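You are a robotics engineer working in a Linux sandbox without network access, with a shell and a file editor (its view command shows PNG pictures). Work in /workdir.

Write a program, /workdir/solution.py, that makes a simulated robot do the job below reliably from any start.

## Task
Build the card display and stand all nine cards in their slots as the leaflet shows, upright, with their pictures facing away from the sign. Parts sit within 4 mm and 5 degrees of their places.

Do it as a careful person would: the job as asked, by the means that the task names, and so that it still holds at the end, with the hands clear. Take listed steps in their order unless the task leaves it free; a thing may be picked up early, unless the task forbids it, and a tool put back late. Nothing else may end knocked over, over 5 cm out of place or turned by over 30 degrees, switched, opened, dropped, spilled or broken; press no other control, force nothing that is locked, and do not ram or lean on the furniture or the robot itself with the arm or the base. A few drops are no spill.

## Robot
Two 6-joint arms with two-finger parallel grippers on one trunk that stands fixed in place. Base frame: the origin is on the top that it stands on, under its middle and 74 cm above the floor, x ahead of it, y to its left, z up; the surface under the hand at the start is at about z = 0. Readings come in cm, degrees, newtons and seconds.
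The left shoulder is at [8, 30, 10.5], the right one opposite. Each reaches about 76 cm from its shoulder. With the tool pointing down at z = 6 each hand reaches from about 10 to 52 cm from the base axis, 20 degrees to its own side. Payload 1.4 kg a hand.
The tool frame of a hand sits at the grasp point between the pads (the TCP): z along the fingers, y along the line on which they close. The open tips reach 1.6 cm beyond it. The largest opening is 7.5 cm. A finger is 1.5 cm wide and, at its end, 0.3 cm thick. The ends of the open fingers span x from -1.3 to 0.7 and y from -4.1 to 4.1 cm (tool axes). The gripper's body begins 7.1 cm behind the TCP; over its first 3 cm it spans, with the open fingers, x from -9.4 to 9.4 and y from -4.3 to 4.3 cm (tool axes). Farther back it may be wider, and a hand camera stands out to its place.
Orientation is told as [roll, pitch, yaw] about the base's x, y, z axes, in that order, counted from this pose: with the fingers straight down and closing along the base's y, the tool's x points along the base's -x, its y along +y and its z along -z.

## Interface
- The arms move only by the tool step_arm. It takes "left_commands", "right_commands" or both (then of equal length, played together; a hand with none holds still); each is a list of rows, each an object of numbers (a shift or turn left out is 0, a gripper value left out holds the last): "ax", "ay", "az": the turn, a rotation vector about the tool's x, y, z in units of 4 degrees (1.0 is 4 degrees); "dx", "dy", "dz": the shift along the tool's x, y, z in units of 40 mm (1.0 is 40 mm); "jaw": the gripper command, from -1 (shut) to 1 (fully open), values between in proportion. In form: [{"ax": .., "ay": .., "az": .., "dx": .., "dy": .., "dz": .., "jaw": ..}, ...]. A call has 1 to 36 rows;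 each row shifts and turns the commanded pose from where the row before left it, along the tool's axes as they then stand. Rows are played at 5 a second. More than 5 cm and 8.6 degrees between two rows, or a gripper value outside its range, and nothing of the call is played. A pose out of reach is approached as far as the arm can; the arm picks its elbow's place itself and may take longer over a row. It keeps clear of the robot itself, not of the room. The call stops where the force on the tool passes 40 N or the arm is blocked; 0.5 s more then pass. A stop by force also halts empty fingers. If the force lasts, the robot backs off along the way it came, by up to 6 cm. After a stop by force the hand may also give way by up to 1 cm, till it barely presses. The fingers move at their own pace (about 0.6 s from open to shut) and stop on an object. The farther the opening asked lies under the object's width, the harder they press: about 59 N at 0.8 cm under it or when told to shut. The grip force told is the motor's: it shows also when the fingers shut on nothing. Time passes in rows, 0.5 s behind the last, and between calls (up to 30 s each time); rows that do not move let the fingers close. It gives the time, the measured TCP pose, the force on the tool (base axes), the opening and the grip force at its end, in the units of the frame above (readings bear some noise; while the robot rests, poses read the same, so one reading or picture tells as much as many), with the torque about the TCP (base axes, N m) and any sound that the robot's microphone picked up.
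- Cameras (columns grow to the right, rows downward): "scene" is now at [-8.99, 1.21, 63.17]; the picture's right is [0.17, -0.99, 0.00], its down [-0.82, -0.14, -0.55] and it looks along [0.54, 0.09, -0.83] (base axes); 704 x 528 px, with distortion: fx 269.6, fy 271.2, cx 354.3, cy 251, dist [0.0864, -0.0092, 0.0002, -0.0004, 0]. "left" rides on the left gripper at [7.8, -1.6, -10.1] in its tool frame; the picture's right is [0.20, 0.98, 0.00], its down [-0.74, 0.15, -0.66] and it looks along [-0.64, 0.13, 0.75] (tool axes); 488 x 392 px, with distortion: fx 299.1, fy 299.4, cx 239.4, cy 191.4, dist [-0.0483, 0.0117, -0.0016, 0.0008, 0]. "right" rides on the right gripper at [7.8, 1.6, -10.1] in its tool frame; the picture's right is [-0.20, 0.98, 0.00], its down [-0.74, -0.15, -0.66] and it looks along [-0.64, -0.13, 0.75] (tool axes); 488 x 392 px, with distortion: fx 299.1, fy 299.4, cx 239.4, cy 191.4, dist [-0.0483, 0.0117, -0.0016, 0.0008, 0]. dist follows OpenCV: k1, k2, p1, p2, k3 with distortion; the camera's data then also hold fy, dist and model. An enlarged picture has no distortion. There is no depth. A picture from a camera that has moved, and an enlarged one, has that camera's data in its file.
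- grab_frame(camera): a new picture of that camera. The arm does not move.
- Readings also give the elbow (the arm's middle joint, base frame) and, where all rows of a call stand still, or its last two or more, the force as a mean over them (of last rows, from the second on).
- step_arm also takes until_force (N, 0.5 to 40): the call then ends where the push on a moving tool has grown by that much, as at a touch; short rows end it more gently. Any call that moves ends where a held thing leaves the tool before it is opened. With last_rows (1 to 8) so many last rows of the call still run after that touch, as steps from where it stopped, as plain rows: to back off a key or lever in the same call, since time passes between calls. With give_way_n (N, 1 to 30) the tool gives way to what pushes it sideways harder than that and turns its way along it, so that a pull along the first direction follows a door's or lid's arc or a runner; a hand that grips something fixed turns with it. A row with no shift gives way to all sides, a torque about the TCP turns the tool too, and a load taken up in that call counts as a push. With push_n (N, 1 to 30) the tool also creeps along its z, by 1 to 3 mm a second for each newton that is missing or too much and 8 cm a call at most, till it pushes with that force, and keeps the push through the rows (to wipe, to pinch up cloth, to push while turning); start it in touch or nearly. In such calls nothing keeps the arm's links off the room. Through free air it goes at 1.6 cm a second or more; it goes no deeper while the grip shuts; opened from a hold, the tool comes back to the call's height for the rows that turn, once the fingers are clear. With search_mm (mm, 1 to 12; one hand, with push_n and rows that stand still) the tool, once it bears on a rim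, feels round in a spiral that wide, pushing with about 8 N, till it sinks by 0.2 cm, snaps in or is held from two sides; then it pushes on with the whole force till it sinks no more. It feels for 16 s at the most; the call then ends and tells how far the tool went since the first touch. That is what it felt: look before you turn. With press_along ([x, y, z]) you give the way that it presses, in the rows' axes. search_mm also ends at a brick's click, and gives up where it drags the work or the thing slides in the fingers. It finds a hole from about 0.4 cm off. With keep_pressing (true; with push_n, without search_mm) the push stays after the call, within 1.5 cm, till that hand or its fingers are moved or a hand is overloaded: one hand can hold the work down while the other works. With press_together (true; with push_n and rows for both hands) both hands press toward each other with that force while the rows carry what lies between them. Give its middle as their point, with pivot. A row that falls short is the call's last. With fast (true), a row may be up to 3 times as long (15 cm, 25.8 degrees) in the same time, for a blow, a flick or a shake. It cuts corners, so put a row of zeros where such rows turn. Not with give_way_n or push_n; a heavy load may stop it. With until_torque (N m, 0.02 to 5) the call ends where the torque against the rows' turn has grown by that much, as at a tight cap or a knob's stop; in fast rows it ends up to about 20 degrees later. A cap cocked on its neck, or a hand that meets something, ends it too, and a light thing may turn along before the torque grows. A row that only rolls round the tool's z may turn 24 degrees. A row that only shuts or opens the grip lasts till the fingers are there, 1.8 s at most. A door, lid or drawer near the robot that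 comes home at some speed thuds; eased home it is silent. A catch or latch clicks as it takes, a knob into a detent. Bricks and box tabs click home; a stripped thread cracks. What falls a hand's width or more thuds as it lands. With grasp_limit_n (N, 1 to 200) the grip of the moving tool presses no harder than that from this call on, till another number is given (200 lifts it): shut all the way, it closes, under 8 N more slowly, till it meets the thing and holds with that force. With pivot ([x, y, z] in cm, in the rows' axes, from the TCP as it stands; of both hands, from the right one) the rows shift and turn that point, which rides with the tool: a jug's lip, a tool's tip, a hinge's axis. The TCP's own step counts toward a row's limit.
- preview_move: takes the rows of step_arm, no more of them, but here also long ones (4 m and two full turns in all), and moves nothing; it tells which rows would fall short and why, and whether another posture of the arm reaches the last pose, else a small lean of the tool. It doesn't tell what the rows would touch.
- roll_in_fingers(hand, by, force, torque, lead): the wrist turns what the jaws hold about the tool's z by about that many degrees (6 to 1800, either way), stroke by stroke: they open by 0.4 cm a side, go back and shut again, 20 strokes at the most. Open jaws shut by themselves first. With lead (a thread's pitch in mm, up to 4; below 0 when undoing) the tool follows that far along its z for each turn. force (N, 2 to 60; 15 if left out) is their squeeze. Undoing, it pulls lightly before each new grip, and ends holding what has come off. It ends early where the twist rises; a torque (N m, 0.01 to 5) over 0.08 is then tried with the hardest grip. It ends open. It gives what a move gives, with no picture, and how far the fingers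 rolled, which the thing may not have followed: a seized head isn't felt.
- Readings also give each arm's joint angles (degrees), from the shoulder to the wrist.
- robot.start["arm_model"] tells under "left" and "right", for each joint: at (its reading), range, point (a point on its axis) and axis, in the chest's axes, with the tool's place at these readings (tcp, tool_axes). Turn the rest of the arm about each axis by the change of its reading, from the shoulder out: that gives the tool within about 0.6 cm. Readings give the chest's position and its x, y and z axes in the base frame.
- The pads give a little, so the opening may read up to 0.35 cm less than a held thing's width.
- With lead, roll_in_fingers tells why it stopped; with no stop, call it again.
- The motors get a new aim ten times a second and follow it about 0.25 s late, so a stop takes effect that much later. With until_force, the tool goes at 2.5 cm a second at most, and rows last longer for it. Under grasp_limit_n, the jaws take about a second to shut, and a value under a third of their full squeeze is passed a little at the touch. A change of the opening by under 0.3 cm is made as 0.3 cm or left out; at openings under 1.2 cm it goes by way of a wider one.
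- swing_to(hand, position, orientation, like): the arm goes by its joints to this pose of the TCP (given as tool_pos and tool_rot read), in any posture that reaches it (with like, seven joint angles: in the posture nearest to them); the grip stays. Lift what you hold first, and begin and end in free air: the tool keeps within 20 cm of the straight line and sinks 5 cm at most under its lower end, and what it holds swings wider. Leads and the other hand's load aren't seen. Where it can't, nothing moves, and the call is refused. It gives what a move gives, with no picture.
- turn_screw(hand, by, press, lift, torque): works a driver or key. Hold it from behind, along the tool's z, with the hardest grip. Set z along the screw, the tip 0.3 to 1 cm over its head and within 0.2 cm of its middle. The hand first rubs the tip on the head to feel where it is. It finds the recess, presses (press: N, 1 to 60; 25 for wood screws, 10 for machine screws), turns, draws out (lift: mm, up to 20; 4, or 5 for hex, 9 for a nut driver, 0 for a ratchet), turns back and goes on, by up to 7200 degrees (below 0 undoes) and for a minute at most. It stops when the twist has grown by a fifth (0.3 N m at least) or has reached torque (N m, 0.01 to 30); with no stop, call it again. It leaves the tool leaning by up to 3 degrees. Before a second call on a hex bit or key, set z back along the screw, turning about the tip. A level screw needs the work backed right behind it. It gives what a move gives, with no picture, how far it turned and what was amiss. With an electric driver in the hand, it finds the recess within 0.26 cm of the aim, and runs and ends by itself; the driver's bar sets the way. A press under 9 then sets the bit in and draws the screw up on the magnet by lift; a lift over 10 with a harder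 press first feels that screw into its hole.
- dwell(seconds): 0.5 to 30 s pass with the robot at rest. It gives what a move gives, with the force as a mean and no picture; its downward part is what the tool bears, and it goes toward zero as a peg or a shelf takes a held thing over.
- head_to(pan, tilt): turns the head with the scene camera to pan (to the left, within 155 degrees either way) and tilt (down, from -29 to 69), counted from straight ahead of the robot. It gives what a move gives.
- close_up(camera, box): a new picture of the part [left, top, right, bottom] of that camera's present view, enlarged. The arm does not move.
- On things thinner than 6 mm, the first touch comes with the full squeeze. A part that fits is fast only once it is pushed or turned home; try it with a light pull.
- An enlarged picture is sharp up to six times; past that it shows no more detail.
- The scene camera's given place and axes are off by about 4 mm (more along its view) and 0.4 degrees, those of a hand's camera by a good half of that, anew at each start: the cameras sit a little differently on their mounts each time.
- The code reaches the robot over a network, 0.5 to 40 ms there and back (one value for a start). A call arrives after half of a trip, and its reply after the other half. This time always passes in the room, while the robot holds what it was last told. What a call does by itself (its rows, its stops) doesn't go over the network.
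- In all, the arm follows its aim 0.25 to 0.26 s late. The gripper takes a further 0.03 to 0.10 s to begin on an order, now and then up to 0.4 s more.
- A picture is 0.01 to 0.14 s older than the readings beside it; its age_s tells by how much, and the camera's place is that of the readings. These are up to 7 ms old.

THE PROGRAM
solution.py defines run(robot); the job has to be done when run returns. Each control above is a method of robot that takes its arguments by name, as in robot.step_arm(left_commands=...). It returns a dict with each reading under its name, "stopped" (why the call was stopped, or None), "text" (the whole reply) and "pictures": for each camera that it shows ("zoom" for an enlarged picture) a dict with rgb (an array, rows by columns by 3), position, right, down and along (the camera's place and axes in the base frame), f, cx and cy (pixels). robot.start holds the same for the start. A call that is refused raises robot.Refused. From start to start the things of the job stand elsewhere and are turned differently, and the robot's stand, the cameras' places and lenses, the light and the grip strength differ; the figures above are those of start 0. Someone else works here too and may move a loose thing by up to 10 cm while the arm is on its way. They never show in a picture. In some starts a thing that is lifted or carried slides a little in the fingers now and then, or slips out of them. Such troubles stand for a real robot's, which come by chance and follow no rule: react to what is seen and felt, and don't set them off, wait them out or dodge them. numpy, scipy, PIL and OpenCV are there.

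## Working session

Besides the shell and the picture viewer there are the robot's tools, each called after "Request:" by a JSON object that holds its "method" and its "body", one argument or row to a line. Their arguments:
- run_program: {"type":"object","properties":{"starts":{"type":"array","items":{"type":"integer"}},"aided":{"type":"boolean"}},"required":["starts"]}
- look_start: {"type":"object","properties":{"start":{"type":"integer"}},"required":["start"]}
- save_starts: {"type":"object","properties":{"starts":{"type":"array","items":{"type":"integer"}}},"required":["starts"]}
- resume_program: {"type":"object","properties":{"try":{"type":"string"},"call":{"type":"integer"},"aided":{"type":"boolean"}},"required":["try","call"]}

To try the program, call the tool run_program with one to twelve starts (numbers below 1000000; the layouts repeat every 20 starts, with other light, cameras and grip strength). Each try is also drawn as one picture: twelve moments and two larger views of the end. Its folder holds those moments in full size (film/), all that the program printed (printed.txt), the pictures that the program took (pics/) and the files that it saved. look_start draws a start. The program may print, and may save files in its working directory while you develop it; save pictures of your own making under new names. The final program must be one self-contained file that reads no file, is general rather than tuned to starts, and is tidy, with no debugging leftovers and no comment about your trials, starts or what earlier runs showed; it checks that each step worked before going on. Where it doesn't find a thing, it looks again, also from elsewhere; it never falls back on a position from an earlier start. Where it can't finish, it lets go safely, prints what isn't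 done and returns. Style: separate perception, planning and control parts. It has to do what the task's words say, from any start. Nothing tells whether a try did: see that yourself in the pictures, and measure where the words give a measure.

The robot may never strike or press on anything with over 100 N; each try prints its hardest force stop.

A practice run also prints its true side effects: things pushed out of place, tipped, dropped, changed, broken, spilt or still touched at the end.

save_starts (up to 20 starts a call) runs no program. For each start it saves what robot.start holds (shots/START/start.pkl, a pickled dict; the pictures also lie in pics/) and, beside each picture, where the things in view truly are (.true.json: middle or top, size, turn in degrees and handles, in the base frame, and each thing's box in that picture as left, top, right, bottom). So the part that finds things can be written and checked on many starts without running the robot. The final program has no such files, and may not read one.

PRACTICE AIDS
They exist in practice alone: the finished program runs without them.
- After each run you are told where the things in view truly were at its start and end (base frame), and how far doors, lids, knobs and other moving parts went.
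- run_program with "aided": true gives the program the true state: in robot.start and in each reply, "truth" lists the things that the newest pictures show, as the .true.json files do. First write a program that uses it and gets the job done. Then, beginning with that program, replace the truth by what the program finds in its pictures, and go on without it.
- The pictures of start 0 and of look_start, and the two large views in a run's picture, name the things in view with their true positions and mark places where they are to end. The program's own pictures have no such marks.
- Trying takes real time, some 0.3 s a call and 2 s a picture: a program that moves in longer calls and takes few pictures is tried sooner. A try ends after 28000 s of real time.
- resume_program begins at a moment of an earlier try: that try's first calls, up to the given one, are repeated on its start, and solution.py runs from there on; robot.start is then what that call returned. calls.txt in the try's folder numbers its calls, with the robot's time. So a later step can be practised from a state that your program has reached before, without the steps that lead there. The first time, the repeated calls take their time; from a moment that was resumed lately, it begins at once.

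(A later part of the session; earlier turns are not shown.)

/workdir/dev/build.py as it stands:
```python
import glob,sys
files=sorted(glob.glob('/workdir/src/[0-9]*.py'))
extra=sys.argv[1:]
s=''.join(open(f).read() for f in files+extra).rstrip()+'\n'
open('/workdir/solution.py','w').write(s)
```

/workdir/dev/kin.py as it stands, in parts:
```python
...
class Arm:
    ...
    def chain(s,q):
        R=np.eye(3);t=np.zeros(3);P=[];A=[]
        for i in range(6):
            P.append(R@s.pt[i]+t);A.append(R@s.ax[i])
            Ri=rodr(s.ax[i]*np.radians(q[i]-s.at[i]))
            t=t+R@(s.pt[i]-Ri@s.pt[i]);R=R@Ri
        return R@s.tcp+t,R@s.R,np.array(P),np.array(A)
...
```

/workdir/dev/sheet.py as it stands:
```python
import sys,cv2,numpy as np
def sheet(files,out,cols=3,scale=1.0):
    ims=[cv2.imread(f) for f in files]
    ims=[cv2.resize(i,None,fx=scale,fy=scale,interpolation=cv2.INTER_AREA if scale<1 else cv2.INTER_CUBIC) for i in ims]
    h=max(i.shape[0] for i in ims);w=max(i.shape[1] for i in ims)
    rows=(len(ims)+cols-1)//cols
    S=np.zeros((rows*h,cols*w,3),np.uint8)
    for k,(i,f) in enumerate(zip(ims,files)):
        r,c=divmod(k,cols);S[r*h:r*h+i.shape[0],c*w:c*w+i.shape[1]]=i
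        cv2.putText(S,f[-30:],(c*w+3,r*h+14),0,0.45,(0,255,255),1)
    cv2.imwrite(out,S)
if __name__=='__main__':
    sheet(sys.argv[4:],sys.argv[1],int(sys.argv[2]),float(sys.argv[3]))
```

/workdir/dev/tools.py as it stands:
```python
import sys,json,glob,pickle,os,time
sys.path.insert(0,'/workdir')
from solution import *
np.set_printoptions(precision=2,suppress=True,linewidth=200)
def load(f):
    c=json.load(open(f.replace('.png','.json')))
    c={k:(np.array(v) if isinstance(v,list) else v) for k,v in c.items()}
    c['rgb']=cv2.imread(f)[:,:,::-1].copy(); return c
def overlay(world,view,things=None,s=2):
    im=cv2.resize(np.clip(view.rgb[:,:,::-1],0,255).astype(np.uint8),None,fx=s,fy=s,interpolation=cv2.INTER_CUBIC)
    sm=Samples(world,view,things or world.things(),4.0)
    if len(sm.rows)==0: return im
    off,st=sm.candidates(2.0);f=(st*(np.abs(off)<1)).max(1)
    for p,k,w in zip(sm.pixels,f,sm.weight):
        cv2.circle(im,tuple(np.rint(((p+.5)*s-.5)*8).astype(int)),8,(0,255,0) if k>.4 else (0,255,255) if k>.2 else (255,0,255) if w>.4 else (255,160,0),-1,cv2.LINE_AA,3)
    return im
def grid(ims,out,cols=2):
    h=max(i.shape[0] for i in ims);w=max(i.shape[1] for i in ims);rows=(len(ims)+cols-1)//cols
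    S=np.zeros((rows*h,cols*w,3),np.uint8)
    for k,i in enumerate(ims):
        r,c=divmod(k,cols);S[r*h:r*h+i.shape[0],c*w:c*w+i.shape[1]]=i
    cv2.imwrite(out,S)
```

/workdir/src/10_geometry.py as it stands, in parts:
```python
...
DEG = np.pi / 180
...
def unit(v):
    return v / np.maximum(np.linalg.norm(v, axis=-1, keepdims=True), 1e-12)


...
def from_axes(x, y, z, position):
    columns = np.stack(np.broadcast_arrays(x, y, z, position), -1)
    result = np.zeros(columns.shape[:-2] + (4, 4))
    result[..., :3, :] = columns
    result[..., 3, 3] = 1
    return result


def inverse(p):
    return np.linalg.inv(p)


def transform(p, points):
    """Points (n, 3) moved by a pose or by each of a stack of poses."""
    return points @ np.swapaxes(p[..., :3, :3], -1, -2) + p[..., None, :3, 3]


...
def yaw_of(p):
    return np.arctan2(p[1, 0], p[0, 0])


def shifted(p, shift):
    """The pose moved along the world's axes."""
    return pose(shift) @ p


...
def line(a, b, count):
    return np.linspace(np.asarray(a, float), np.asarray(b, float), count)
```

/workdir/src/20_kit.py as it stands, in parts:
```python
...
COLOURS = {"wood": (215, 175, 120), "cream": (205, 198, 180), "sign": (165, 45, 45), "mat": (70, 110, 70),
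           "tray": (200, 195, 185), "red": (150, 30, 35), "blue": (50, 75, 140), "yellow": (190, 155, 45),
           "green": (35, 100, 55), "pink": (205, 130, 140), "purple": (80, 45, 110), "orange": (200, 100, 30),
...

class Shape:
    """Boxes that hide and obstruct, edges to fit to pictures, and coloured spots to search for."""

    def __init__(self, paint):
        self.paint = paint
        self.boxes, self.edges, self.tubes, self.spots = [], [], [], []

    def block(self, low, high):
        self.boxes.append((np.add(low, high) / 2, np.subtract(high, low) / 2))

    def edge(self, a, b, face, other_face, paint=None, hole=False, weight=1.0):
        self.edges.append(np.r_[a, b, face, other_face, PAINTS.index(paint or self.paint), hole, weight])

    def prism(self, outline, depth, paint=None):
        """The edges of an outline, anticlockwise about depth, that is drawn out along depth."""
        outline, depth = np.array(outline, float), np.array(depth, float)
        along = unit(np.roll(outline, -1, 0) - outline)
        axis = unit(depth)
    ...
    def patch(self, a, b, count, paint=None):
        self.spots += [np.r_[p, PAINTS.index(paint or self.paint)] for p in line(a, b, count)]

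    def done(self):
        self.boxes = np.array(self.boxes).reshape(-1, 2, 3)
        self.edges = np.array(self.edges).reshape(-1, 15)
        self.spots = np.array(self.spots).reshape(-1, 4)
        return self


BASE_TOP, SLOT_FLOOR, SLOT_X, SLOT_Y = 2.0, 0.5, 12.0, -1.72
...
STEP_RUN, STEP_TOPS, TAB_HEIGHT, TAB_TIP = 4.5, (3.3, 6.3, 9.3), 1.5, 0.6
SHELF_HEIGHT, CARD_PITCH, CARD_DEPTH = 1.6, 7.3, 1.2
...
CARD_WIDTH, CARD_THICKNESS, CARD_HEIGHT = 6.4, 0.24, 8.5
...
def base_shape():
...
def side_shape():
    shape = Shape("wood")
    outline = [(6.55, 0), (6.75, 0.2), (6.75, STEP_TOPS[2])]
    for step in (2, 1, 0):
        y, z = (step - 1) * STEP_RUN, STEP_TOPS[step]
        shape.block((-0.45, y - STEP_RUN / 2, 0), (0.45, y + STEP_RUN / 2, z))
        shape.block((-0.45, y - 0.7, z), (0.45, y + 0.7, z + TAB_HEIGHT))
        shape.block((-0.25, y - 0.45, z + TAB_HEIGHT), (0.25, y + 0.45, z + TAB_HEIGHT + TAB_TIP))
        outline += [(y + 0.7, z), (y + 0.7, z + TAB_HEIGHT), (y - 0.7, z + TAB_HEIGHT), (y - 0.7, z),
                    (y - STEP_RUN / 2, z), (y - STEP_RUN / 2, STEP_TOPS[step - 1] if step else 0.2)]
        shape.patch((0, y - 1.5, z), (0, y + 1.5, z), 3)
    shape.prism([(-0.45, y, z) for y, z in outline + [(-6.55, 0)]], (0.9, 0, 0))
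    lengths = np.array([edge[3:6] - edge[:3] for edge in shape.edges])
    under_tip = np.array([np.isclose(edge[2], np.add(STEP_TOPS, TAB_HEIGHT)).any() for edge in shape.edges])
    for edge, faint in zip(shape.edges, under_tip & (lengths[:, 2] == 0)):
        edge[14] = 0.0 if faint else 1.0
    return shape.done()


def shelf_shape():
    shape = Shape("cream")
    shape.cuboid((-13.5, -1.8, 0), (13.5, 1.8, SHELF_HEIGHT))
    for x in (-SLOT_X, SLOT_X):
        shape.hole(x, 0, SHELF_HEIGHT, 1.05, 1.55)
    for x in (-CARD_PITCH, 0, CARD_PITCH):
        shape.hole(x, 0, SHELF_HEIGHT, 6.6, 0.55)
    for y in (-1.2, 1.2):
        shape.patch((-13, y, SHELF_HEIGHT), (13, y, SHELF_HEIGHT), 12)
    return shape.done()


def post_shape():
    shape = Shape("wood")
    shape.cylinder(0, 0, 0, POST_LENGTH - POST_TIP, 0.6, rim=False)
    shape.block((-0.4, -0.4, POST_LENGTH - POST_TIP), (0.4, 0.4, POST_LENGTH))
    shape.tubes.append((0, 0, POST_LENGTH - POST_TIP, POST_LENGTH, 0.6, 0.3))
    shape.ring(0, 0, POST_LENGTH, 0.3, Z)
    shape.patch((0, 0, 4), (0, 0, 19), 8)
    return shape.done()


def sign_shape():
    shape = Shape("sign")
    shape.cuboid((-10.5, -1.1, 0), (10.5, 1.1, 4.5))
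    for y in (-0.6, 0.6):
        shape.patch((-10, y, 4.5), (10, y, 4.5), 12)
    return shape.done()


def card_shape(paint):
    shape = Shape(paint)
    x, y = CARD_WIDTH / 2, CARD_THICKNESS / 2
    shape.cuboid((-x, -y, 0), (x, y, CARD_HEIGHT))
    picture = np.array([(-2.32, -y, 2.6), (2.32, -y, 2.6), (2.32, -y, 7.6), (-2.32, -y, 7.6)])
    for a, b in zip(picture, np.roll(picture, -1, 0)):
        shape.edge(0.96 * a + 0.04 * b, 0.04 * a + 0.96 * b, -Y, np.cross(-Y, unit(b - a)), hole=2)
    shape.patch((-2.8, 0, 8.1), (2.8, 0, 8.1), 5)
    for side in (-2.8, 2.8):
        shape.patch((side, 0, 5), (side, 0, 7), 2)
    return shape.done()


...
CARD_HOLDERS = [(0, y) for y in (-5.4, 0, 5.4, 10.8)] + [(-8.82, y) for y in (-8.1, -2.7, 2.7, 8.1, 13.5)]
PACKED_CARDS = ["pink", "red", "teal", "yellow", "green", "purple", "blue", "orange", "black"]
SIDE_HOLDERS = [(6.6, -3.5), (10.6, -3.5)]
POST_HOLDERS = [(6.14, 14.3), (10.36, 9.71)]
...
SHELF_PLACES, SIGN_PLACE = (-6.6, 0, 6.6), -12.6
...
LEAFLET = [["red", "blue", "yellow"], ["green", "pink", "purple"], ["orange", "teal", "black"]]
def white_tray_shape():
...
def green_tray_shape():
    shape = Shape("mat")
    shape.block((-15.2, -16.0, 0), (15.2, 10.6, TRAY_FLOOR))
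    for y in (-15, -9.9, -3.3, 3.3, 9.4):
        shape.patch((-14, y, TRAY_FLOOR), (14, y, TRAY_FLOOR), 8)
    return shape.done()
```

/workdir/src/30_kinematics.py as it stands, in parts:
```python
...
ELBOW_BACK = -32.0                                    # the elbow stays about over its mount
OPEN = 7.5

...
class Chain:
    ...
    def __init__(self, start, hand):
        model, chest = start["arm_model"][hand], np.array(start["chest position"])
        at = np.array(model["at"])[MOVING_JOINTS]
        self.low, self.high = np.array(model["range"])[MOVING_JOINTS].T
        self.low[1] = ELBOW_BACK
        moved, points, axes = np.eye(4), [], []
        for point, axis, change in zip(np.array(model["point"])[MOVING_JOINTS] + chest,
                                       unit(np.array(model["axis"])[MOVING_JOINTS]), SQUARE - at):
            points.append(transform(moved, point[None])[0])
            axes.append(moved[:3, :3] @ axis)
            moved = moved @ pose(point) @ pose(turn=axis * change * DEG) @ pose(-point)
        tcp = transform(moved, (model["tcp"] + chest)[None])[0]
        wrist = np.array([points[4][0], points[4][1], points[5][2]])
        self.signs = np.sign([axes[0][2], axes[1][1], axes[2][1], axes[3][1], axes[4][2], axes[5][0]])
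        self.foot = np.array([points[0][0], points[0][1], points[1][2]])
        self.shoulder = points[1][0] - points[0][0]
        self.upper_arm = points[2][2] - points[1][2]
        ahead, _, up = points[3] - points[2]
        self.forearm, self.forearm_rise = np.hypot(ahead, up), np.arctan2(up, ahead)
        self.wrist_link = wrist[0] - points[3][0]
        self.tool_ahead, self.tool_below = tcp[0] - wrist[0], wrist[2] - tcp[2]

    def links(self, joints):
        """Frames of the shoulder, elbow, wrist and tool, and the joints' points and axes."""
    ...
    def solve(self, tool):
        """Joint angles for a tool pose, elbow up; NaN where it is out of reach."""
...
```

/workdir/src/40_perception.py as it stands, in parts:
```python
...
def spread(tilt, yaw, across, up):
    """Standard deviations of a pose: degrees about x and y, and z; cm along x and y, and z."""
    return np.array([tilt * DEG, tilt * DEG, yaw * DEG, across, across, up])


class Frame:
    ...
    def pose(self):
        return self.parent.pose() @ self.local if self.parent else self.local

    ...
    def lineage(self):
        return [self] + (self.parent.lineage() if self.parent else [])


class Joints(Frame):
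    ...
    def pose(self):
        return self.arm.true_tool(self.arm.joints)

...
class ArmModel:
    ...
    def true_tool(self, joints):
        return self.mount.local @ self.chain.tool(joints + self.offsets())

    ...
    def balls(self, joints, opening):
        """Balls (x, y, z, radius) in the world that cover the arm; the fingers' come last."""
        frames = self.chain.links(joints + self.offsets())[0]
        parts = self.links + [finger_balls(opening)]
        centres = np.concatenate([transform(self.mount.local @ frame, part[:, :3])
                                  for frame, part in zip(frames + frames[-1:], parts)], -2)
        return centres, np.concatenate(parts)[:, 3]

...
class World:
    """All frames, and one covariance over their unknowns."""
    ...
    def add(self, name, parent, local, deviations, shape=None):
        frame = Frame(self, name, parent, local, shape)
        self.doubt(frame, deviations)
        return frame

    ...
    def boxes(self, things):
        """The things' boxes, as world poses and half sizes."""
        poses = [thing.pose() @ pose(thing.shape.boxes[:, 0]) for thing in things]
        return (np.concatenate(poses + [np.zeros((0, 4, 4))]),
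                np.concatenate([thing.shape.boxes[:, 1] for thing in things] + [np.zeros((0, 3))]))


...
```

```bash
cd /workdir && python3 - <<'E'
p='src/20_kit.py';s=open(p).read()
s=s.replace('''    """Boxes that hide and obstruct, edges to fit to pictures, and coloured spots to search for."""

    def __init__(self, paint):
        self.paint = paint
        self.boxes, self.edges, self.tubes, self.spots = [], [], [], []

    def block(self, low, high):
        self.boxes.append((np.add(low, high) / 2, np.subtract(high, low) / 2))
''','''    """Boxes that hide and obstruct, edges to fit to pictures, coloured spots to search for, and grips."""

    def __init__(self, paint, symmetry=1):
        self.paint = paint
        self.turns = pose(turn=np.outer(np.arange(symmetry) * 2 * np.pi / symmetry, Z))
        self.boxes, self.halves, self.edges, self.tubes, self.spots = [], [], [], [], []

    def block(self, low, high, frame=np.eye(4)):
        self.boxes.append(frame @ pose(np.add(low, high) / 2))
        self.halves.append(np.subtract(high, low) / 2)

    def holds(self, points, closing, thickness, middle):
        """Tool poses that pinch the part at these points, leaning every way in its plane."""
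        self.thickness, self.middle = thickness, np.array(middle, float)
        leans = np.arange(-90, 91, 6)[:, None] * DEG
        z = np.sin(leans) * np.cross(closing, Z) - np.cos(leans) * Z
        self.grips = np.concatenate([from_axes(np.cross(y, z), y, z, point)
                                     for point in np.array(points, float) for y in (closing, -closing)])
''')
s=s.replace('''        self.boxes = np.array(self.boxes).reshape(-1, 2, 3)
''','''        self.boxes, self.halves = np.array(self.boxes), np.array(self.halves)
        self.skin = np.concatenate([transform(box, frame_points(half)) for box, half in zip(self.boxes, self.halves)])
        self.skin = self.skin[np.unique(np.floor(self.skin / 1.3), axis=0, return_index=True)[1]]
''')
s=s.replace('''class Shape:''','''def frame_points(half):
    """Points along the edges of a box."""
    grid = np.array(list(itertools.product(*(np.linspace(-h, h, 2 + int(h / 0.9)) for h in half))))
    return grid[np.isclose(np.abs(grid), half).sum(1) >= 2]


class Shape:''')
s=s.replace('''        edge[14] = 0.0 if faint else 1.0
''','''        edge[14] = 0.0 if faint else 1.0
    shape.holds([(0, 0.3, 5.0), (0, 3.0, 5.0), (0, 4.5, 5.0), (0, 4.5, 7.8), (0, -4.5, 2.8)], X, 0.9, (0, 1.4, 3.7))
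''')
s=s.replace('shape = Shape("cream")','shape = Shape("cream", 2)')
s=s.replace('''        shape.patch((-13, y, SHELF_HEIGHT), (13, y, SHELF_HEIGHT), 12)
''','''        shape.patch((-13, y, SHELF_HEIGHT), (13, y, SHELF_HEIGHT), 12)
    shape.holds(list(itertools.product((-12, -9, -6, -3, 0), [0], (1.5, 1.9))), Y, 3.6, (0, 0, 0.8))
''')
s=s.replace('''def post_shape():
    shape = Shape("wood")''','''def post_shape():
    shape = Shape("wood", 24)''')
s=s.replace('''    shape.patch((0, 0, 4), (0, 0, 19), 8)
''','''    shape.patch((0, 0, 4), (0, 0, 19), 8)
    shape.holds([(0, 0, z) for z in (8, 11, 14, 17)], Y, 1.2, (0, 0, 10))
''')
s=s.replace('''        shape.patch((-10, y, 4.5), (10, y, 4.5), 12)
''','''        shape.patch((-10, y, 4.5), (10, y, 4.5), 12)
    shape.holds(list(itertools.product((-9, -6, -3, 0, 3, 6, 9), [0], (2.2, 3.5))), Y, 2.2, (0, 0, 2.25))
''')
s=s.replace('''        shape.patch((side, 0, 5), (side, 0, 7), 2)
''','''        shape.patch((side, 0, 5), (side, 0, 7), 2)
    shape.holds(list(itertools.product((-2, 0, 2), [0], (4.5, 6, 7.5))), Y, CARD_THICKNESS, (0, 0, 4.25))
''')
s+='''

def leaflet_shape():
    shape = Shape("paper")
    lean = pose(turn=-30 * DEG * X)
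    shape.block((-21, 0, 0), (21, 0.3, 29.7), lean)
    shape.block((-21, 0, 0), (21, 20, 0.3))
    shape.prism(transform(lean, np.array([(-21, 0, 0), (-21, 0, 29.7), (21, 0, 29.7), (21, 0, 0)])), 0.1 * lean[:3, 1])
    for z in (0.6, 13, 25, 29):
        shape.patch(*transform(lean, np.array([(-20.4, 0, z), (20.4, 0, z)])), 10)
    return shape.done()
'''
s=s.replace('"tray": (200, 195, 185),','"tray": (200, 195, 185), "paper": (205, 198, 185),\n          ')
open(p,'w').write(s)
p='src/40_perception.py';s=open(p).read()
s=s.replace('''        poses = [thing.pose() @ pose(thing.shape.boxes[:, 0]) for thing in things]
        return (np.concatenate(poses + [np.zeros((0, 4, 4))]),
                np.concatenate([thing.shape.boxes[:, 1] for thing in things] + [np.zeros((0, 3))]))''','''        return (np.concatenate([thing.pose() @ thing.shape.boxes for thing in things] + [np.zeros((0, 4, 4))]),
                np.concatenate([thing.shape.halves for thing in things] + [np.zeros((0, 3))]))''')
open(p,'w').write(s)
E
cat > src/50_planning.py <<'E'


# ======================================================================================
# Planning
# ======================================================================================

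LINK_MARGINS = (1.0, 1.0, 0.8, 0.25)          # upper arm, forearm, wrist, gripper's body
LEVERS = np.array([1.0, 1.0, 0.8, 0.5, 0.4, 0.3])   # about how many cm a degree of each joint sweeps
TRUNK = balls((0, 0, 0), (-4, 0, 60), 16, 5.5)
TRAVEL_GAP = 1.3


class Room:
    """All that one arm has to keep clear of."""

    def __init__(self, world, arm, ignore=(), other_arm=True):
        self.arm = arm
        things = [thing for thing in world.things() if thing not in ignore and arm.tool not in thing.lineage()]
        self.poses, self.halves = world.boxes(things)
        feet = [balls(each.chain.foot * (1, 1, 0.3), each.chain.foot, 2, 6.0) for each in world.arms.values()]
        self.rounds = np.vstack([TRUNK] + feet)
        for each in world.arms.values():
            if each is not arm and other_arm:
                self.add_arm(each, each.joints, each.opening)

    def add_arm(self, arm, joints, opening, margin=1.0):
        centres, radii = arm.balls(joints, opening)
        rows = np.concatenate([centres, np.broadcast_to(radii[:, None] + margin, centres.shape[:-1] + (1,))], -1)
        self.rounds = np.vstack([self.rounds, rows.reshape(-1, 4)])

    def add_shape(self, shape, where):
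        self.poses = np.concatenate([self.poses, where @ shape.boxes])
        self.halves = np.concatenate([self.halves, shape.halves])

    def distances(self, centres, radii, most=3.0):
        """How far each ball is from the nearest thing, or from the table top; at the most this far."""
        points, radii = centres.reshape(-1, 3), np.broadcast_to(radii, centres.shape[:-1]).ravel()
        result = np.minimum(points[:, 2] - radii, most)
        spans = np.einsum("kij,kj->ki", np.abs(self.poses[:, :3, :3]), self.halves)
        tree = cKDTree(points, balanced_tree=False, compact_nodes=False)
        reach = most + radii.max()
        for where, half, span in zip(self.poses, self.halves, spans):
            near = np.array(tree.query_ball_point(where[:3, 3], span.max() + reach, p=np.inf, return_sorted=False), int)
            beyond = np.abs((points[near] - where[:3, 3]) @ where[:3, :3]) - half
            distance = np.linalg.norm(np.maximum(beyond, 0), axis=1) + np.minimum(beyond.max(1), 0)
            result[near] = np.minimum(result[near], distance - radii[near])
        return result.reshape(centres.shape[:-1])
E
python3 - <<'E'
import numpy as np,time
M,K=60*180,90
pts=np.random.rand(M,3).astype(np.float32);R=np.random.rand(3,3*K).astype(np.float32);t0=np.random.rand(3*K).astype(np.float32);h=np.random.rand(3*K).astype(np.float32)
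t=time.time()
for i in range(10):
    b=pts@R;b+=t0;np.abs(b,out=b);b-=h;np.maximum(b,0,out=b);b*=b
    d=np.sqrt((b[:,:K]+b[:,K:2*K]+b[:,2*K:]).min(1))
print((time.time()-t)/10)
E
```

```text
0.00722653865814209
```

```bash
cd /workdir && cat > src/50_planning.py <<'E'


# ======================================================================================
# Planning
# ======================================================================================

LEVERS = np.array([1.0, 1.0, 0.8, 0.5, 0.4, 0.3])     # about how many cm a degree of each joint sweeps
TRUNK = balls((0, 0, 0), (-4, 0, 60), 16, 5.5)
TRAVEL_GAP, LEAST_GAP, LEAST_SLACK = 1.3, 0.15, 1.5


class Room:
    """All that one arm has to keep clear of."""

    def __init__(self, world, arm, ignore=(), other_arm=True):
        self.arm = arm
        things = [thing for thing in world.things() if thing not in ignore and arm.tool not in thing.lineage()]
        self.poses, self.halves = world.boxes(things)
        feet = [balls(each.chain.foot * (1, 1, 0.3), each.chain.foot, 2, 6.0) for each in world.arms.values()]
        self.rounds = np.vstack([TRUNK] + feet)
        for each in world.arms.values():
            if each is not arm and other_arm:
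                self.add_arm(each, each.joints, each.opening)

    def add_arm(self, arm, joints, opening):
        centres, radii = arm.balls(joints, opening)
        count = sum(map(len, arm.links))
        keep = (np.arange(len(radii)) < count) | (np.arange(len(radii)) % 2 == 0)
        rows = np.concatenate([centres, np.broadcast_to(radii[:, None] + 1.2, centres.shape[:-1] + (1,))], -1)
        self.rounds = np.vstack([self.rounds, rows[..., keep, :].reshape(-1, 4)])

    def add_shape(self, shape, where):
        self.poses = np.concatenate([self.poses, where @ shape.boxes])
        self.halves = np.concatenate([self.halves, shape.halves])

    def distances(self, centres, radii, rounds=True):
        """How far each ball is from the nearest thing, or from the table top."""
        points = centres.reshape(-1, 3).astype(np.float32)
        result = points[:, 2].copy()
        to_box = inverse(self.poses).astype(np.float32)
        turns, shifts = to_box[:, :3, :3].transpose(2, 1, 0).reshape(3, -1), to_box[:, :3, 3].T.ravel()
        halves, middles = self.halves.T.ravel().astype(np.float32), self.rounds[:, :3].T.astype(np.float32)
        for first in range(0, len(points), 2000):
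            some, nearest = points[first:first + 2000], result[first:first + 2000]
            beyond = np.maximum(np.abs(some @ turns + shifts) - halves, 0).reshape(len(some), 3, -1)
            np.minimum(nearest, np.sqrt(np.einsum("nik,nik->nk", beyond, beyond).min(1, initial=1e6)), out=nearest)
            if rounds:
                squares = (some * some).sum(1)[:, None] - 2 * some @ middles + (middles * middles).sum(0)
                np.minimum(nearest, (np.sqrt(np.abs(squares)) - self.rounds[:, 3].astype(np.float32)).min(1), out=nearest)
        return result.reshape(centres.shape[:-1]) - radii

    def gaps(self, joints, opening, load=None):
        """The arm's least distance from everything in each posture, with the part that it carries."""
        centres, radii = self.arm.balls(joints, opening)
        upper = len(self.arm.links[0])
        hand = sum(map(len, self.arm.links[:3]))
        radii = radii + np.where(np.arange(len(radii)) < hand, 0.6, 0.0)
        if load is not None:
            centres = np.concatenate([centres, transform(self.arm.true_tool(joints), load)], -2)
            radii = np.r_[radii, np.full(len(load), 0.15)]
        folded = np.linalg.norm(centres[:, hand:, None] - centres[:, None, :upper], axis=-1).min(-1)
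        return np.minimum.reduce([self.distances(centres[:, upper:], radii[upper:]).min(-1),
                                  self.distances(centres[:, :upper], radii[:upper], rounds=False).min(-1),
                                  (folded - radii[hand:] - radii[0]).min(-1)])


def joint_line(a, b, step):
    return line(a, b, 2 + int(np.linalg.norm((b - a) * LEVERS) / step))


class Router:
    """Finds a way through the room from one posture to another."""

    def __init__(self, room, opening, load=None):
        self.room, self.opening, self.load = room, opening, load
        self.random = np.random.default_rng(0)

    def free(self, a, b):
        """The gap that is asked for narrows towards the way's ends, where things are close."""
        postures = joint_line(a, b, 1.2)
        from_ends = np.linalg.norm((postures[:, None] - self.ends) * LEVERS, axis=-1)
        wanted = np.minimum(TRAVEL_GAP, (self.end_gaps - 0.1 + 0.12 * from_ends).min(1))
        return all(np.all(self.room.gaps(postures[some], self.opening, self.load) > wanted[some])
                   for some in (slice(2, None, 5), np.arange(len(postures)) % 5 != 2) if len(postures[some]))

    def route(self, start, goal, tries=500):
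        self.ends = np.array([start, goal])
        self.end_gaps = self.room.gaps(self.ends, self.opening, self.load)
        if self.free(start, goal):
            return [start, goal]
        trees = [[(start, None)], [(goal, None)]]
        chain = self.room.arm.chain
        for attempt in range(tries):
            grown, other = trees[attempt % 2], trees[1 - attempt % 2]
            middle = start + (goal - start) * self.random.choice([0, 1, self.random.uniform()])
            scatter = self.random.uniform(3, 15 + attempt / 8) * self.random.standard_normal(6) / np.sqrt(LEVERS)
            aim = np.clip(middle + scatter - np.abs(scatter[1]) * np.eye(6)[1], chain.low + 3, chain.high - 3)
            if chain.slack(aim) > 0 and self.grow(grown, aim) and self.grow(other, aim):
                halves = [self.branch(tree) for tree in trees]
                return self.shortened(halves[0][::-1] + halves[1][1:])
        return None

    def grow(self, tree, aim):
        distances = [np.linalg.norm((posture - aim) * LEVERS) for posture, _ in tree]
        for nearest in np.argsort(distances)[:2]:
            if self.free(tree[nearest][0], aim):
                tree.append((aim, nearest))
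                return True
        return False

    @staticmethod
    def branch(tree):
        postures, index = [], len(tree) - 1
        while index is not None:
            posture, index = tree[index]
            postures.append(posture)
        return postures

    def shortened(self, way):
        for _ in range(3):
            index = 1
            while index < len(way) - 1:
                before, corner, after = way[index - 1:index + 2]
                if self.free(before, after):
                    del way[index]
                    continue
                pulled = corner + self.random.uniform(0.2, 0.6, 6) * ((before + after) / 2 - corner)
                if self.free(before, pulled) and self.free(pulled, after):
                    way[index] = pulled
                index += 1
        return way


def finger_opening(shape):
    """How far the fingers open round a part."""
    return min(shape.thickness + 2.0, OPEN)


class Station:
    """A place where a part is taken or left: its pose, and the rise that frees it."""

    def __init__(self, where, rise):
        self.where, self.rise = where, rise


def rate_station(room, shape, station, grips):
    """For each grip its best merit at a station, the tool's pose there, and the way off with open fingers."""
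    arm, opening = room.arm, finger_opening(shape)
    tools = (station.where @ shape.turns[:, None] @ grips).reshape(-1, 4, 4)
    lifted = shifted(tools, station.rise * Z)
    slack = np.minimum(arm.chain.slack(arm.solve(tools)), arm.chain.slack(arm.solve(lifted)))
    ranks = np.argsort(np.argsort(-np.minimum(slack, 30).reshape(len(shape.turns), -1), 0), 0).ravel()
    chosen = np.flatnonzero((slack > LEAST_SLACK) & (ranks < 12))
    gap, exits = np.full(len(tools), -9.0), np.zeros((len(tools), 3))
    gap[chosen] = room.gaps(arm.solve(tools[chosen]), opening)
    chosen = chosen[gap[chosen] > LEAST_GAP]
    for share in (0.5, 1.0):
        postures = arm.solve(shifted(tools[chosen], share * station.rise * Z))
        gap[chosen] = np.minimum(gap[chosen], room.gaps(postures, shape.thickness))
    chosen = chosen[gap[chosen] > LEAST_GAP]
    best = np.full(len(chosen), -9.0)
    back = -tools[chosen, :3, 2]
    for way in (back, unit(back + Z), unit(back * (1, 1, 0.1))):
        postures = [arm.solve(shifted(tools[chosen], length * way)) for length in (2, 4)]
        reached = arm.chain.slack(postures[1]) > LEAST_SLACK
        gaps = [room.gaps(np.nan_to_num(each), opening) for each in postures]
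        rating = np.where(reached, np.minimum(np.minimum(*gaps), 0.9), -9.0)
        exits[chosen[rating > best + 0.1]] = 4 * way[rating > best + 0.1]
        best = np.where(rating > best + 0.1, rating, best)
    gap[chosen] = np.minimum(gap[chosen], best + 0.1)
    merit = np.where(gap > LEAST_GAP, -0.25 / np.maximum(gap, 0.1) - 2.0 / np.clip(slack, 1, 15), -np.inf)
    pick = merit.reshape(len(shape.turns), -1).argmax(0) * len(grips) + np.arange(len(grips))
    return merit[pick], tools[pick], exits[pick], gap[pick], slack[pick]
E
python3 - <<'E'
p='/workdir/src/30_kinematics.py';s=open(p).read()
s=s.replace("""        self.low[1] = ELBOW_BACK
""","""        self.low[1] = ELBOW_BACK
        self.low[0], self.high[0] = sorted(np.multiply(SWEEP, -1 if hand == "left" else 1))
""")
s=s.replace("OPEN = 7.5","SWEEP = (-40.0, 105.0)                                # the arms turn only over the table in front\nOPEN = 7.5")
open(p,'w').write(s)
E
python3 dev/build.py
cat > dev/lay.py <<'E'
from tools import *
def truth(s):
    T={}
    for c in('scene','left','right'):
        for t in json.load(open(f'/workdir/shots/{s}/pics/000_{c}.true.json'))['things']:
            T[(t['name'],tuple(t['centre']))]=t
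    return lambda n:[pose([*t['centre'][:2],0],[0,0,t['yaw']*DEG]) for k,t in sorted(T.items()) if k[0]==n]
def layout(s,leaf=(50,-47,143)):
    d=pickle.load(open(f'/workdir/shots/{s}/start.pkl','rb'));g=truth(s)
    w=World(d);sp=spread(.05,.5,.1,.02)
    base=w.add('base',None,g('display base')[0],sp,base_shape())
    tray=w.add('tray',None,g('red tree card')[0],sp,white_tray_shape())
    P={}
    for (x,y),c in zip(CARD_HOLDERS,PACKED_CARDS): P[c]=w.add(c,tray,pose([x,y,.7]),sp,card_shape(c))
    for k,(x,y) in enumerate(SIDE_HOLDERS): P['side%d'%k]=w.add('side',tray,pose([x,y,.5]),sp,side_shape())
    for k,(x,y) in enumerate(POST_HOLDERS): P['post%d'%k]=w.add('post',tray,pose([x,y,.5]),sp,post_shape())
    mat=w.add('mat',None,g('card shelf')[1],sp,green_tray_shape())
    for k,y in enumerate(SHELF_PLACES): P['shelf%d'%k]=w.add('shelf',mat,pose([0,y,.5]),sp,shelf_shape())
    P['sign']=w.add('sign',mat,pose([0,SIGN_PLACE,.5]),sp,sign_shape())
    w.add('leaflet',None,pose([*leaf[:2],0],[0,0,leaf[2]*DEG]),sp,leaflet_shape())
    return w,base,tray,mat,P
def steps():
    S=[('side0',pose([-12,SLOT_Y,.5]),2,2.5),('side1',pose([12,SLOT_Y,.5]),2,2.5)]
    S+=[('shelf%d'%k,pose([0,SLOT_Y+(k-1)*4.5,.5+STEP_TOPS[k]]),1.5,3) for k in range(3)]
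    S+=[('post%d'%k,pose([(2*k-1)*8.5,7.6,2]),3.6,3.6) for k in range(2)]
    S+=[('sign',pose([0,7.6,19.5]),1.5,3)]
    for r in (2,1,0):
        for c in range(3): S.append((LEAFLET[r][c],pose([(c-1)*7.3,SLOT_Y+(r-1)*4.5,.5+STEP_TOPS[r]+.4]),1.8,1.8))
    return S
E
cat > dev/t3.py <<'E'
from lay import *
for s in map(int,sys.argv[1:]):
    w,base,tray,mat,P=layout(s);print('layout',s,np.round(yaw_of(base.local)/DEG))
    for n,loc,r0,r1 in steps():
        part=P[n];o='%-7s'%n;t=time.time()
        for a in w.arms.values():
            room=Room(w,a,[part],False)
            A=rate_station(room,part.shape,Station(part.pose(),r0),part.shape.grips)
            B=rate_station(room,part.shape,Station(base.pose()@loc,r1),part.shape.grips)
            m=A[0]+B[0];k=m.argmax();g=part.shape.grips[k]
            o+=' | %s %3d %3d %3d '%(a.hand[0],np.isfinite(A[0]).sum(),np.isfinite(B[0]).sum(),np.isfinite(m).sum())
            o+=('lean %2.0f gap %.1f %.1f sl %2.0f %2.0f'%(np.arccos(-g[2,2])/DEG,A[3][k],B[3][k],A[4][k],B[4][k]) if np.isfinite(m[k]) else ' '*28)
        print(o,'%.1f'%(time.time()-t))
        part.parent,part.local=base,loc
E
cd dev && python3 t3.py 1 0 9 4
```

```text
layout 1 133.0
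side0   | l  30   0   0                              | r   0  44   0                              0.1
side1   | l  51  23  20 lean 18 gap 1.0 1.0 sl 15  9 | r   1  48   0                              0.1
shelf0  | l   0  30   0                              | r  24  58   0                              0.1
shelf1  | l   0   0   0                              | r   9 121   0                              0.1
shelf2  | l   0   0   0                              | r   0 194   0                              0.2
post0   | l   0   0   0                              | r 170 194 164 lean 30 gap 1.0 1.0 sl 22 37 1.0
post1   | l  16  48   0                              | r 142 188 142 lean 24 gap 1.0 1.0 sl 17 35 0.9
sign    | l   0   0   0                              | r  69  17   0                              0.1
orange  | l   0   0   0                              | r  43   0   0                              0.1
teal    | l   0   0   0                              | r  81   0   0                              0.1
black   | l   0   0   0                              | r 106   0   0                              0.1
green   | l  76   0   0                              | r   0   5   0                              0.1
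pink    | l  66   0   0                              | r   0   0   0                              0.1
purple  | l  73   0   0                              | r  13   0   0                              0.1
red     | l  27   0   0                              | r  39   0   0                              0.1
blue    | l   0  15   0                              | r  21   0   0                              0.1
yellow  | l   0  88   0                              | r 168   0   0                              0.2
layout 0 -123.0
side0   | l  29  26   0                              | r   0   0   0                              0.1
side1   | l  53   0   0                              | r   1  78   0                              0.1
shelf0  | l   0  43   0                              | r  20 125   5 lean 42 gap 0.3 1.0 sl 15 32 0.2
shelf1  | l   0   0   0                              | r   0 109   0                              0.1
shelf2  | l   0   0   0                              | r   0 166   0                              0.1
post0   | l   0  40   0                              | r 168  76  64 lean 42 gap 1.0 1.0 sl 31 18 0.6
post1   | l  16   0   0                              | r 142 182 142 lean 18 gap 1.0 1.0 sl 19 16 0.7
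sign    | l   0   0   0                              | r  75  85  26 lean 54 gap 1.0 1.0 sl 38 21 0.1
orange  | l   0   0   0                              | r 201   0   0                              0.1
teal    | l   0   0   0                              | r  99   0   0                              0.1
black   | l   0   0   0                              | r 212  58   1 lean 18 gap 1.0 0.3 sl  5  4 0.2
green   | l  76   0   0                              | r   0  16   0                              0.1
pink    | l  68   0   0                              | r   1  31   0                              0.1
purple  | l  73   0   0                              | r  26 110   0                              0.2
red     | l  33   0   0                              | r  48  24   0                              0.1
blue    | l   0   0   0                              | r 146  39   6 lean 12 gap 1.0 1.0 sl  5 12 0.2
yellow  | l   0   0   0                              | r 209 112   6 lean  6 gap 1.0 1.0 sl  3 13 0.2
layout 9 58.0
side0   | l  30   0   0                              | r   0  77   0                              0.1
side1   | l  58  31   0                              | r   2   0   0                              0.1
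shelf0  | l   0   0   0                              | r  25  83  11 lean 42 gap 0.3 1.0 sl 34 52 0.1
shelf1  | l   0   0   0                              | r   8  87   3 lean 48 gap 0.4 1.0 sl 18 45 0.1
shelf2  | l   0   1   0                              | r   0 196   0                              0.1
post0   | l   2  48   2 lean 42 gap 0.7 0.9 sl  2  2 | r 172 184 170 lean 30 gap 1.0 1.0 sl 25 18 1.0
post1   | l  24 158  24 lean 36 gap 1.0 0.7 sl  8 10 | r 150 112 104 lean 42 gap 1.0 1.0 sl 27 18 0.9
sign    | l   0   0   0                              | r  69 109   0                              0.1
orange  | l   0   0   0                              | r  95  60   1 lean 18 gap 1.0 0.2 sl 15  3 0.1
teal    | l   0   0   0                              | r 100   0   0                              0.1
black   | l   0   0   0                              | r 133   0   0                              0.1
green   | l  46   0   0                              | r   0 106   0                              0.1
pink    | l  64   0   0                              | r   0  24   0                              0.1
purple  | l  41   0   0                              | r   0   6   0                              0.1
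red     | l  55   0   0                              | r  36 105  27 lean 48 gap 0.9 1.0 sl 10 43 0.1
blue    | l   0   0   0                              | r  62  23   9 lean 36 gap 1.0 1.0 sl  9 30 0.1
yellow  | l   0   0   0                              | r 202   6   6 lean 36 gap 1.0 0.7 sl 25 12 0.2
layout 4 25.0
side0   | l  30   0   0                              | r   0 120   0                              0.1
side1   | l  51  21   0                              | r   1   0   0                              0.1
shelf0  | l   0   0   0                              | r  29 110  16 lean 42 gap 0.3 1.0 sl 32 33 0.1
shelf1  | l   0   0   0                              | r   7 101   3 lean 48 gap 0.4 1.0 sl 11 34 0.1
shelf2  | l   0   0   0                              | r   0 184   0                              0.1
post0   | l   0 114   0                              | r 170 174 164 lean 24 gap 1.0 1.0 sl 22 27 1.0
post1   | l  16 126  12 lean 36 gap 1.0 1.0 sl  6 12 | r 142  86  80 lean 42 gap 1.0 1.0 sl 29 28 0.7
sign    | l   0   0   0                              | r  73 102   0                              0.1
orange  | l   0   0   0                              | r  81  45   1 lean 18 gap 0.5 0.2 sl 17  7 0.1
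teal    | l   0   0   0                              | r 100   0   0                              0.1
black   | l   0   0   0                              | r 118   0   0                              0.1
green   | l  69   0   0                              | r   0 100   0                              0.1
pink    | l  65   0   0                              | r   1  32   0                              0.1
purple  | l  57   0   0                              | r  16  14   1 lean 36 gap 1.0 0.3 sl  5 22 0.1
red     | l  27   0   0                              | r  48 110  34 lean 42 gap 1.0 1.0 sl 16 24 0.1
blue    | l   0   0   0                              | r  76  38  19 lean 18 gap 0.5 1.0 sl 13 16 0.1
yellow  | l   0   0   0                              | r 180  16  16 lean 30 gap 1.0 1.0 sl 27 31 0.2
```

```bash
cd /workdir && cat runs/008_start6/calls.txt | cut -c1-200; python3 dev/sheet.py view/a.png 4 0.7 runs/008_start6/pics/0{03,09,14,20,25}_zoom.png runs/008_start6/pics/0{04_left,11_right,16_right}.png
```

```text
1 1.2 s swing_to
2 2.5 s step_arm
3 2.6 s close_up
4 2.6 s grab_frame
5 2.6 s grab_frame
6 3.9 s swing_to
7 5.2 s step_arm
8 5.3 s close_up
9 5.3 s grab_frame
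10 5.4 s grab_frame
11 6.1 s swing_to
12 8.0 s step_arm
13 8.1 s close_up
14 8.1 s grab_frame
15 8.2 s grab_frame
16 9.4 s swing_to
17 10.7 s step_arm
18 10.8 s close_up
19 10.8 s grab_frame
20 10.8 s grab_frame
21 12.6 s step_arm
22 12.6 s grab_frame
23 12.7 s close_up
```

View /workdir/view/a.png

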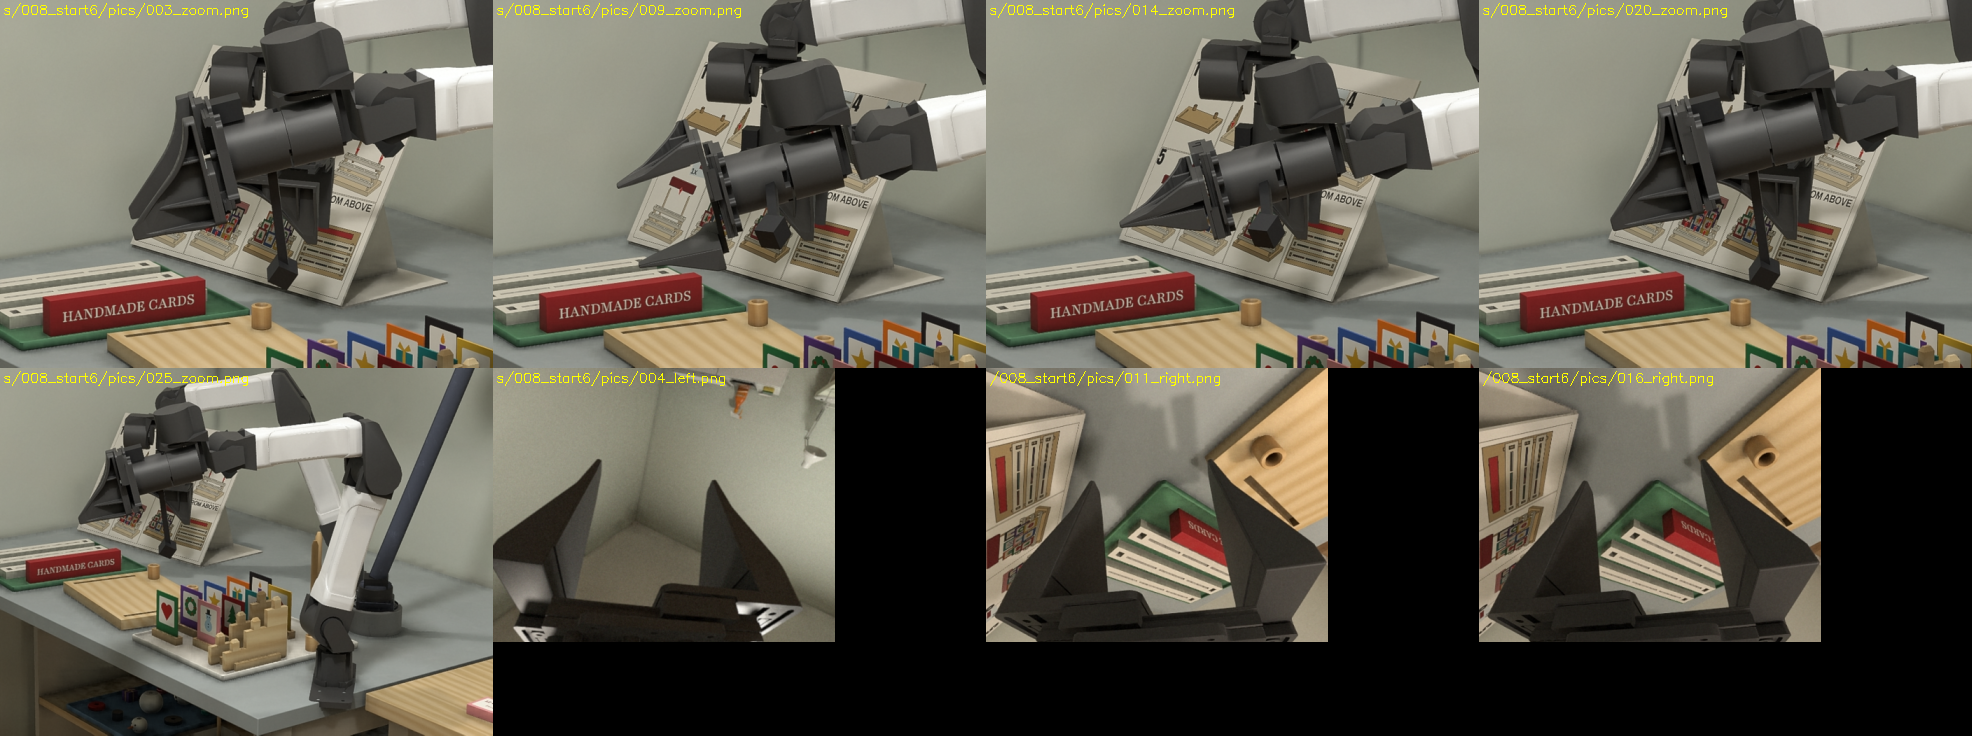

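```bash
cd /workdir && python3 dev/sheet.py view/a.png 3 0.8 runs/005_start16/pics/0{04,05,06,07,08,09,10,11}_zoom.png runs/006_start10/pics/009_zoom.png
```

```text
(no output)
```

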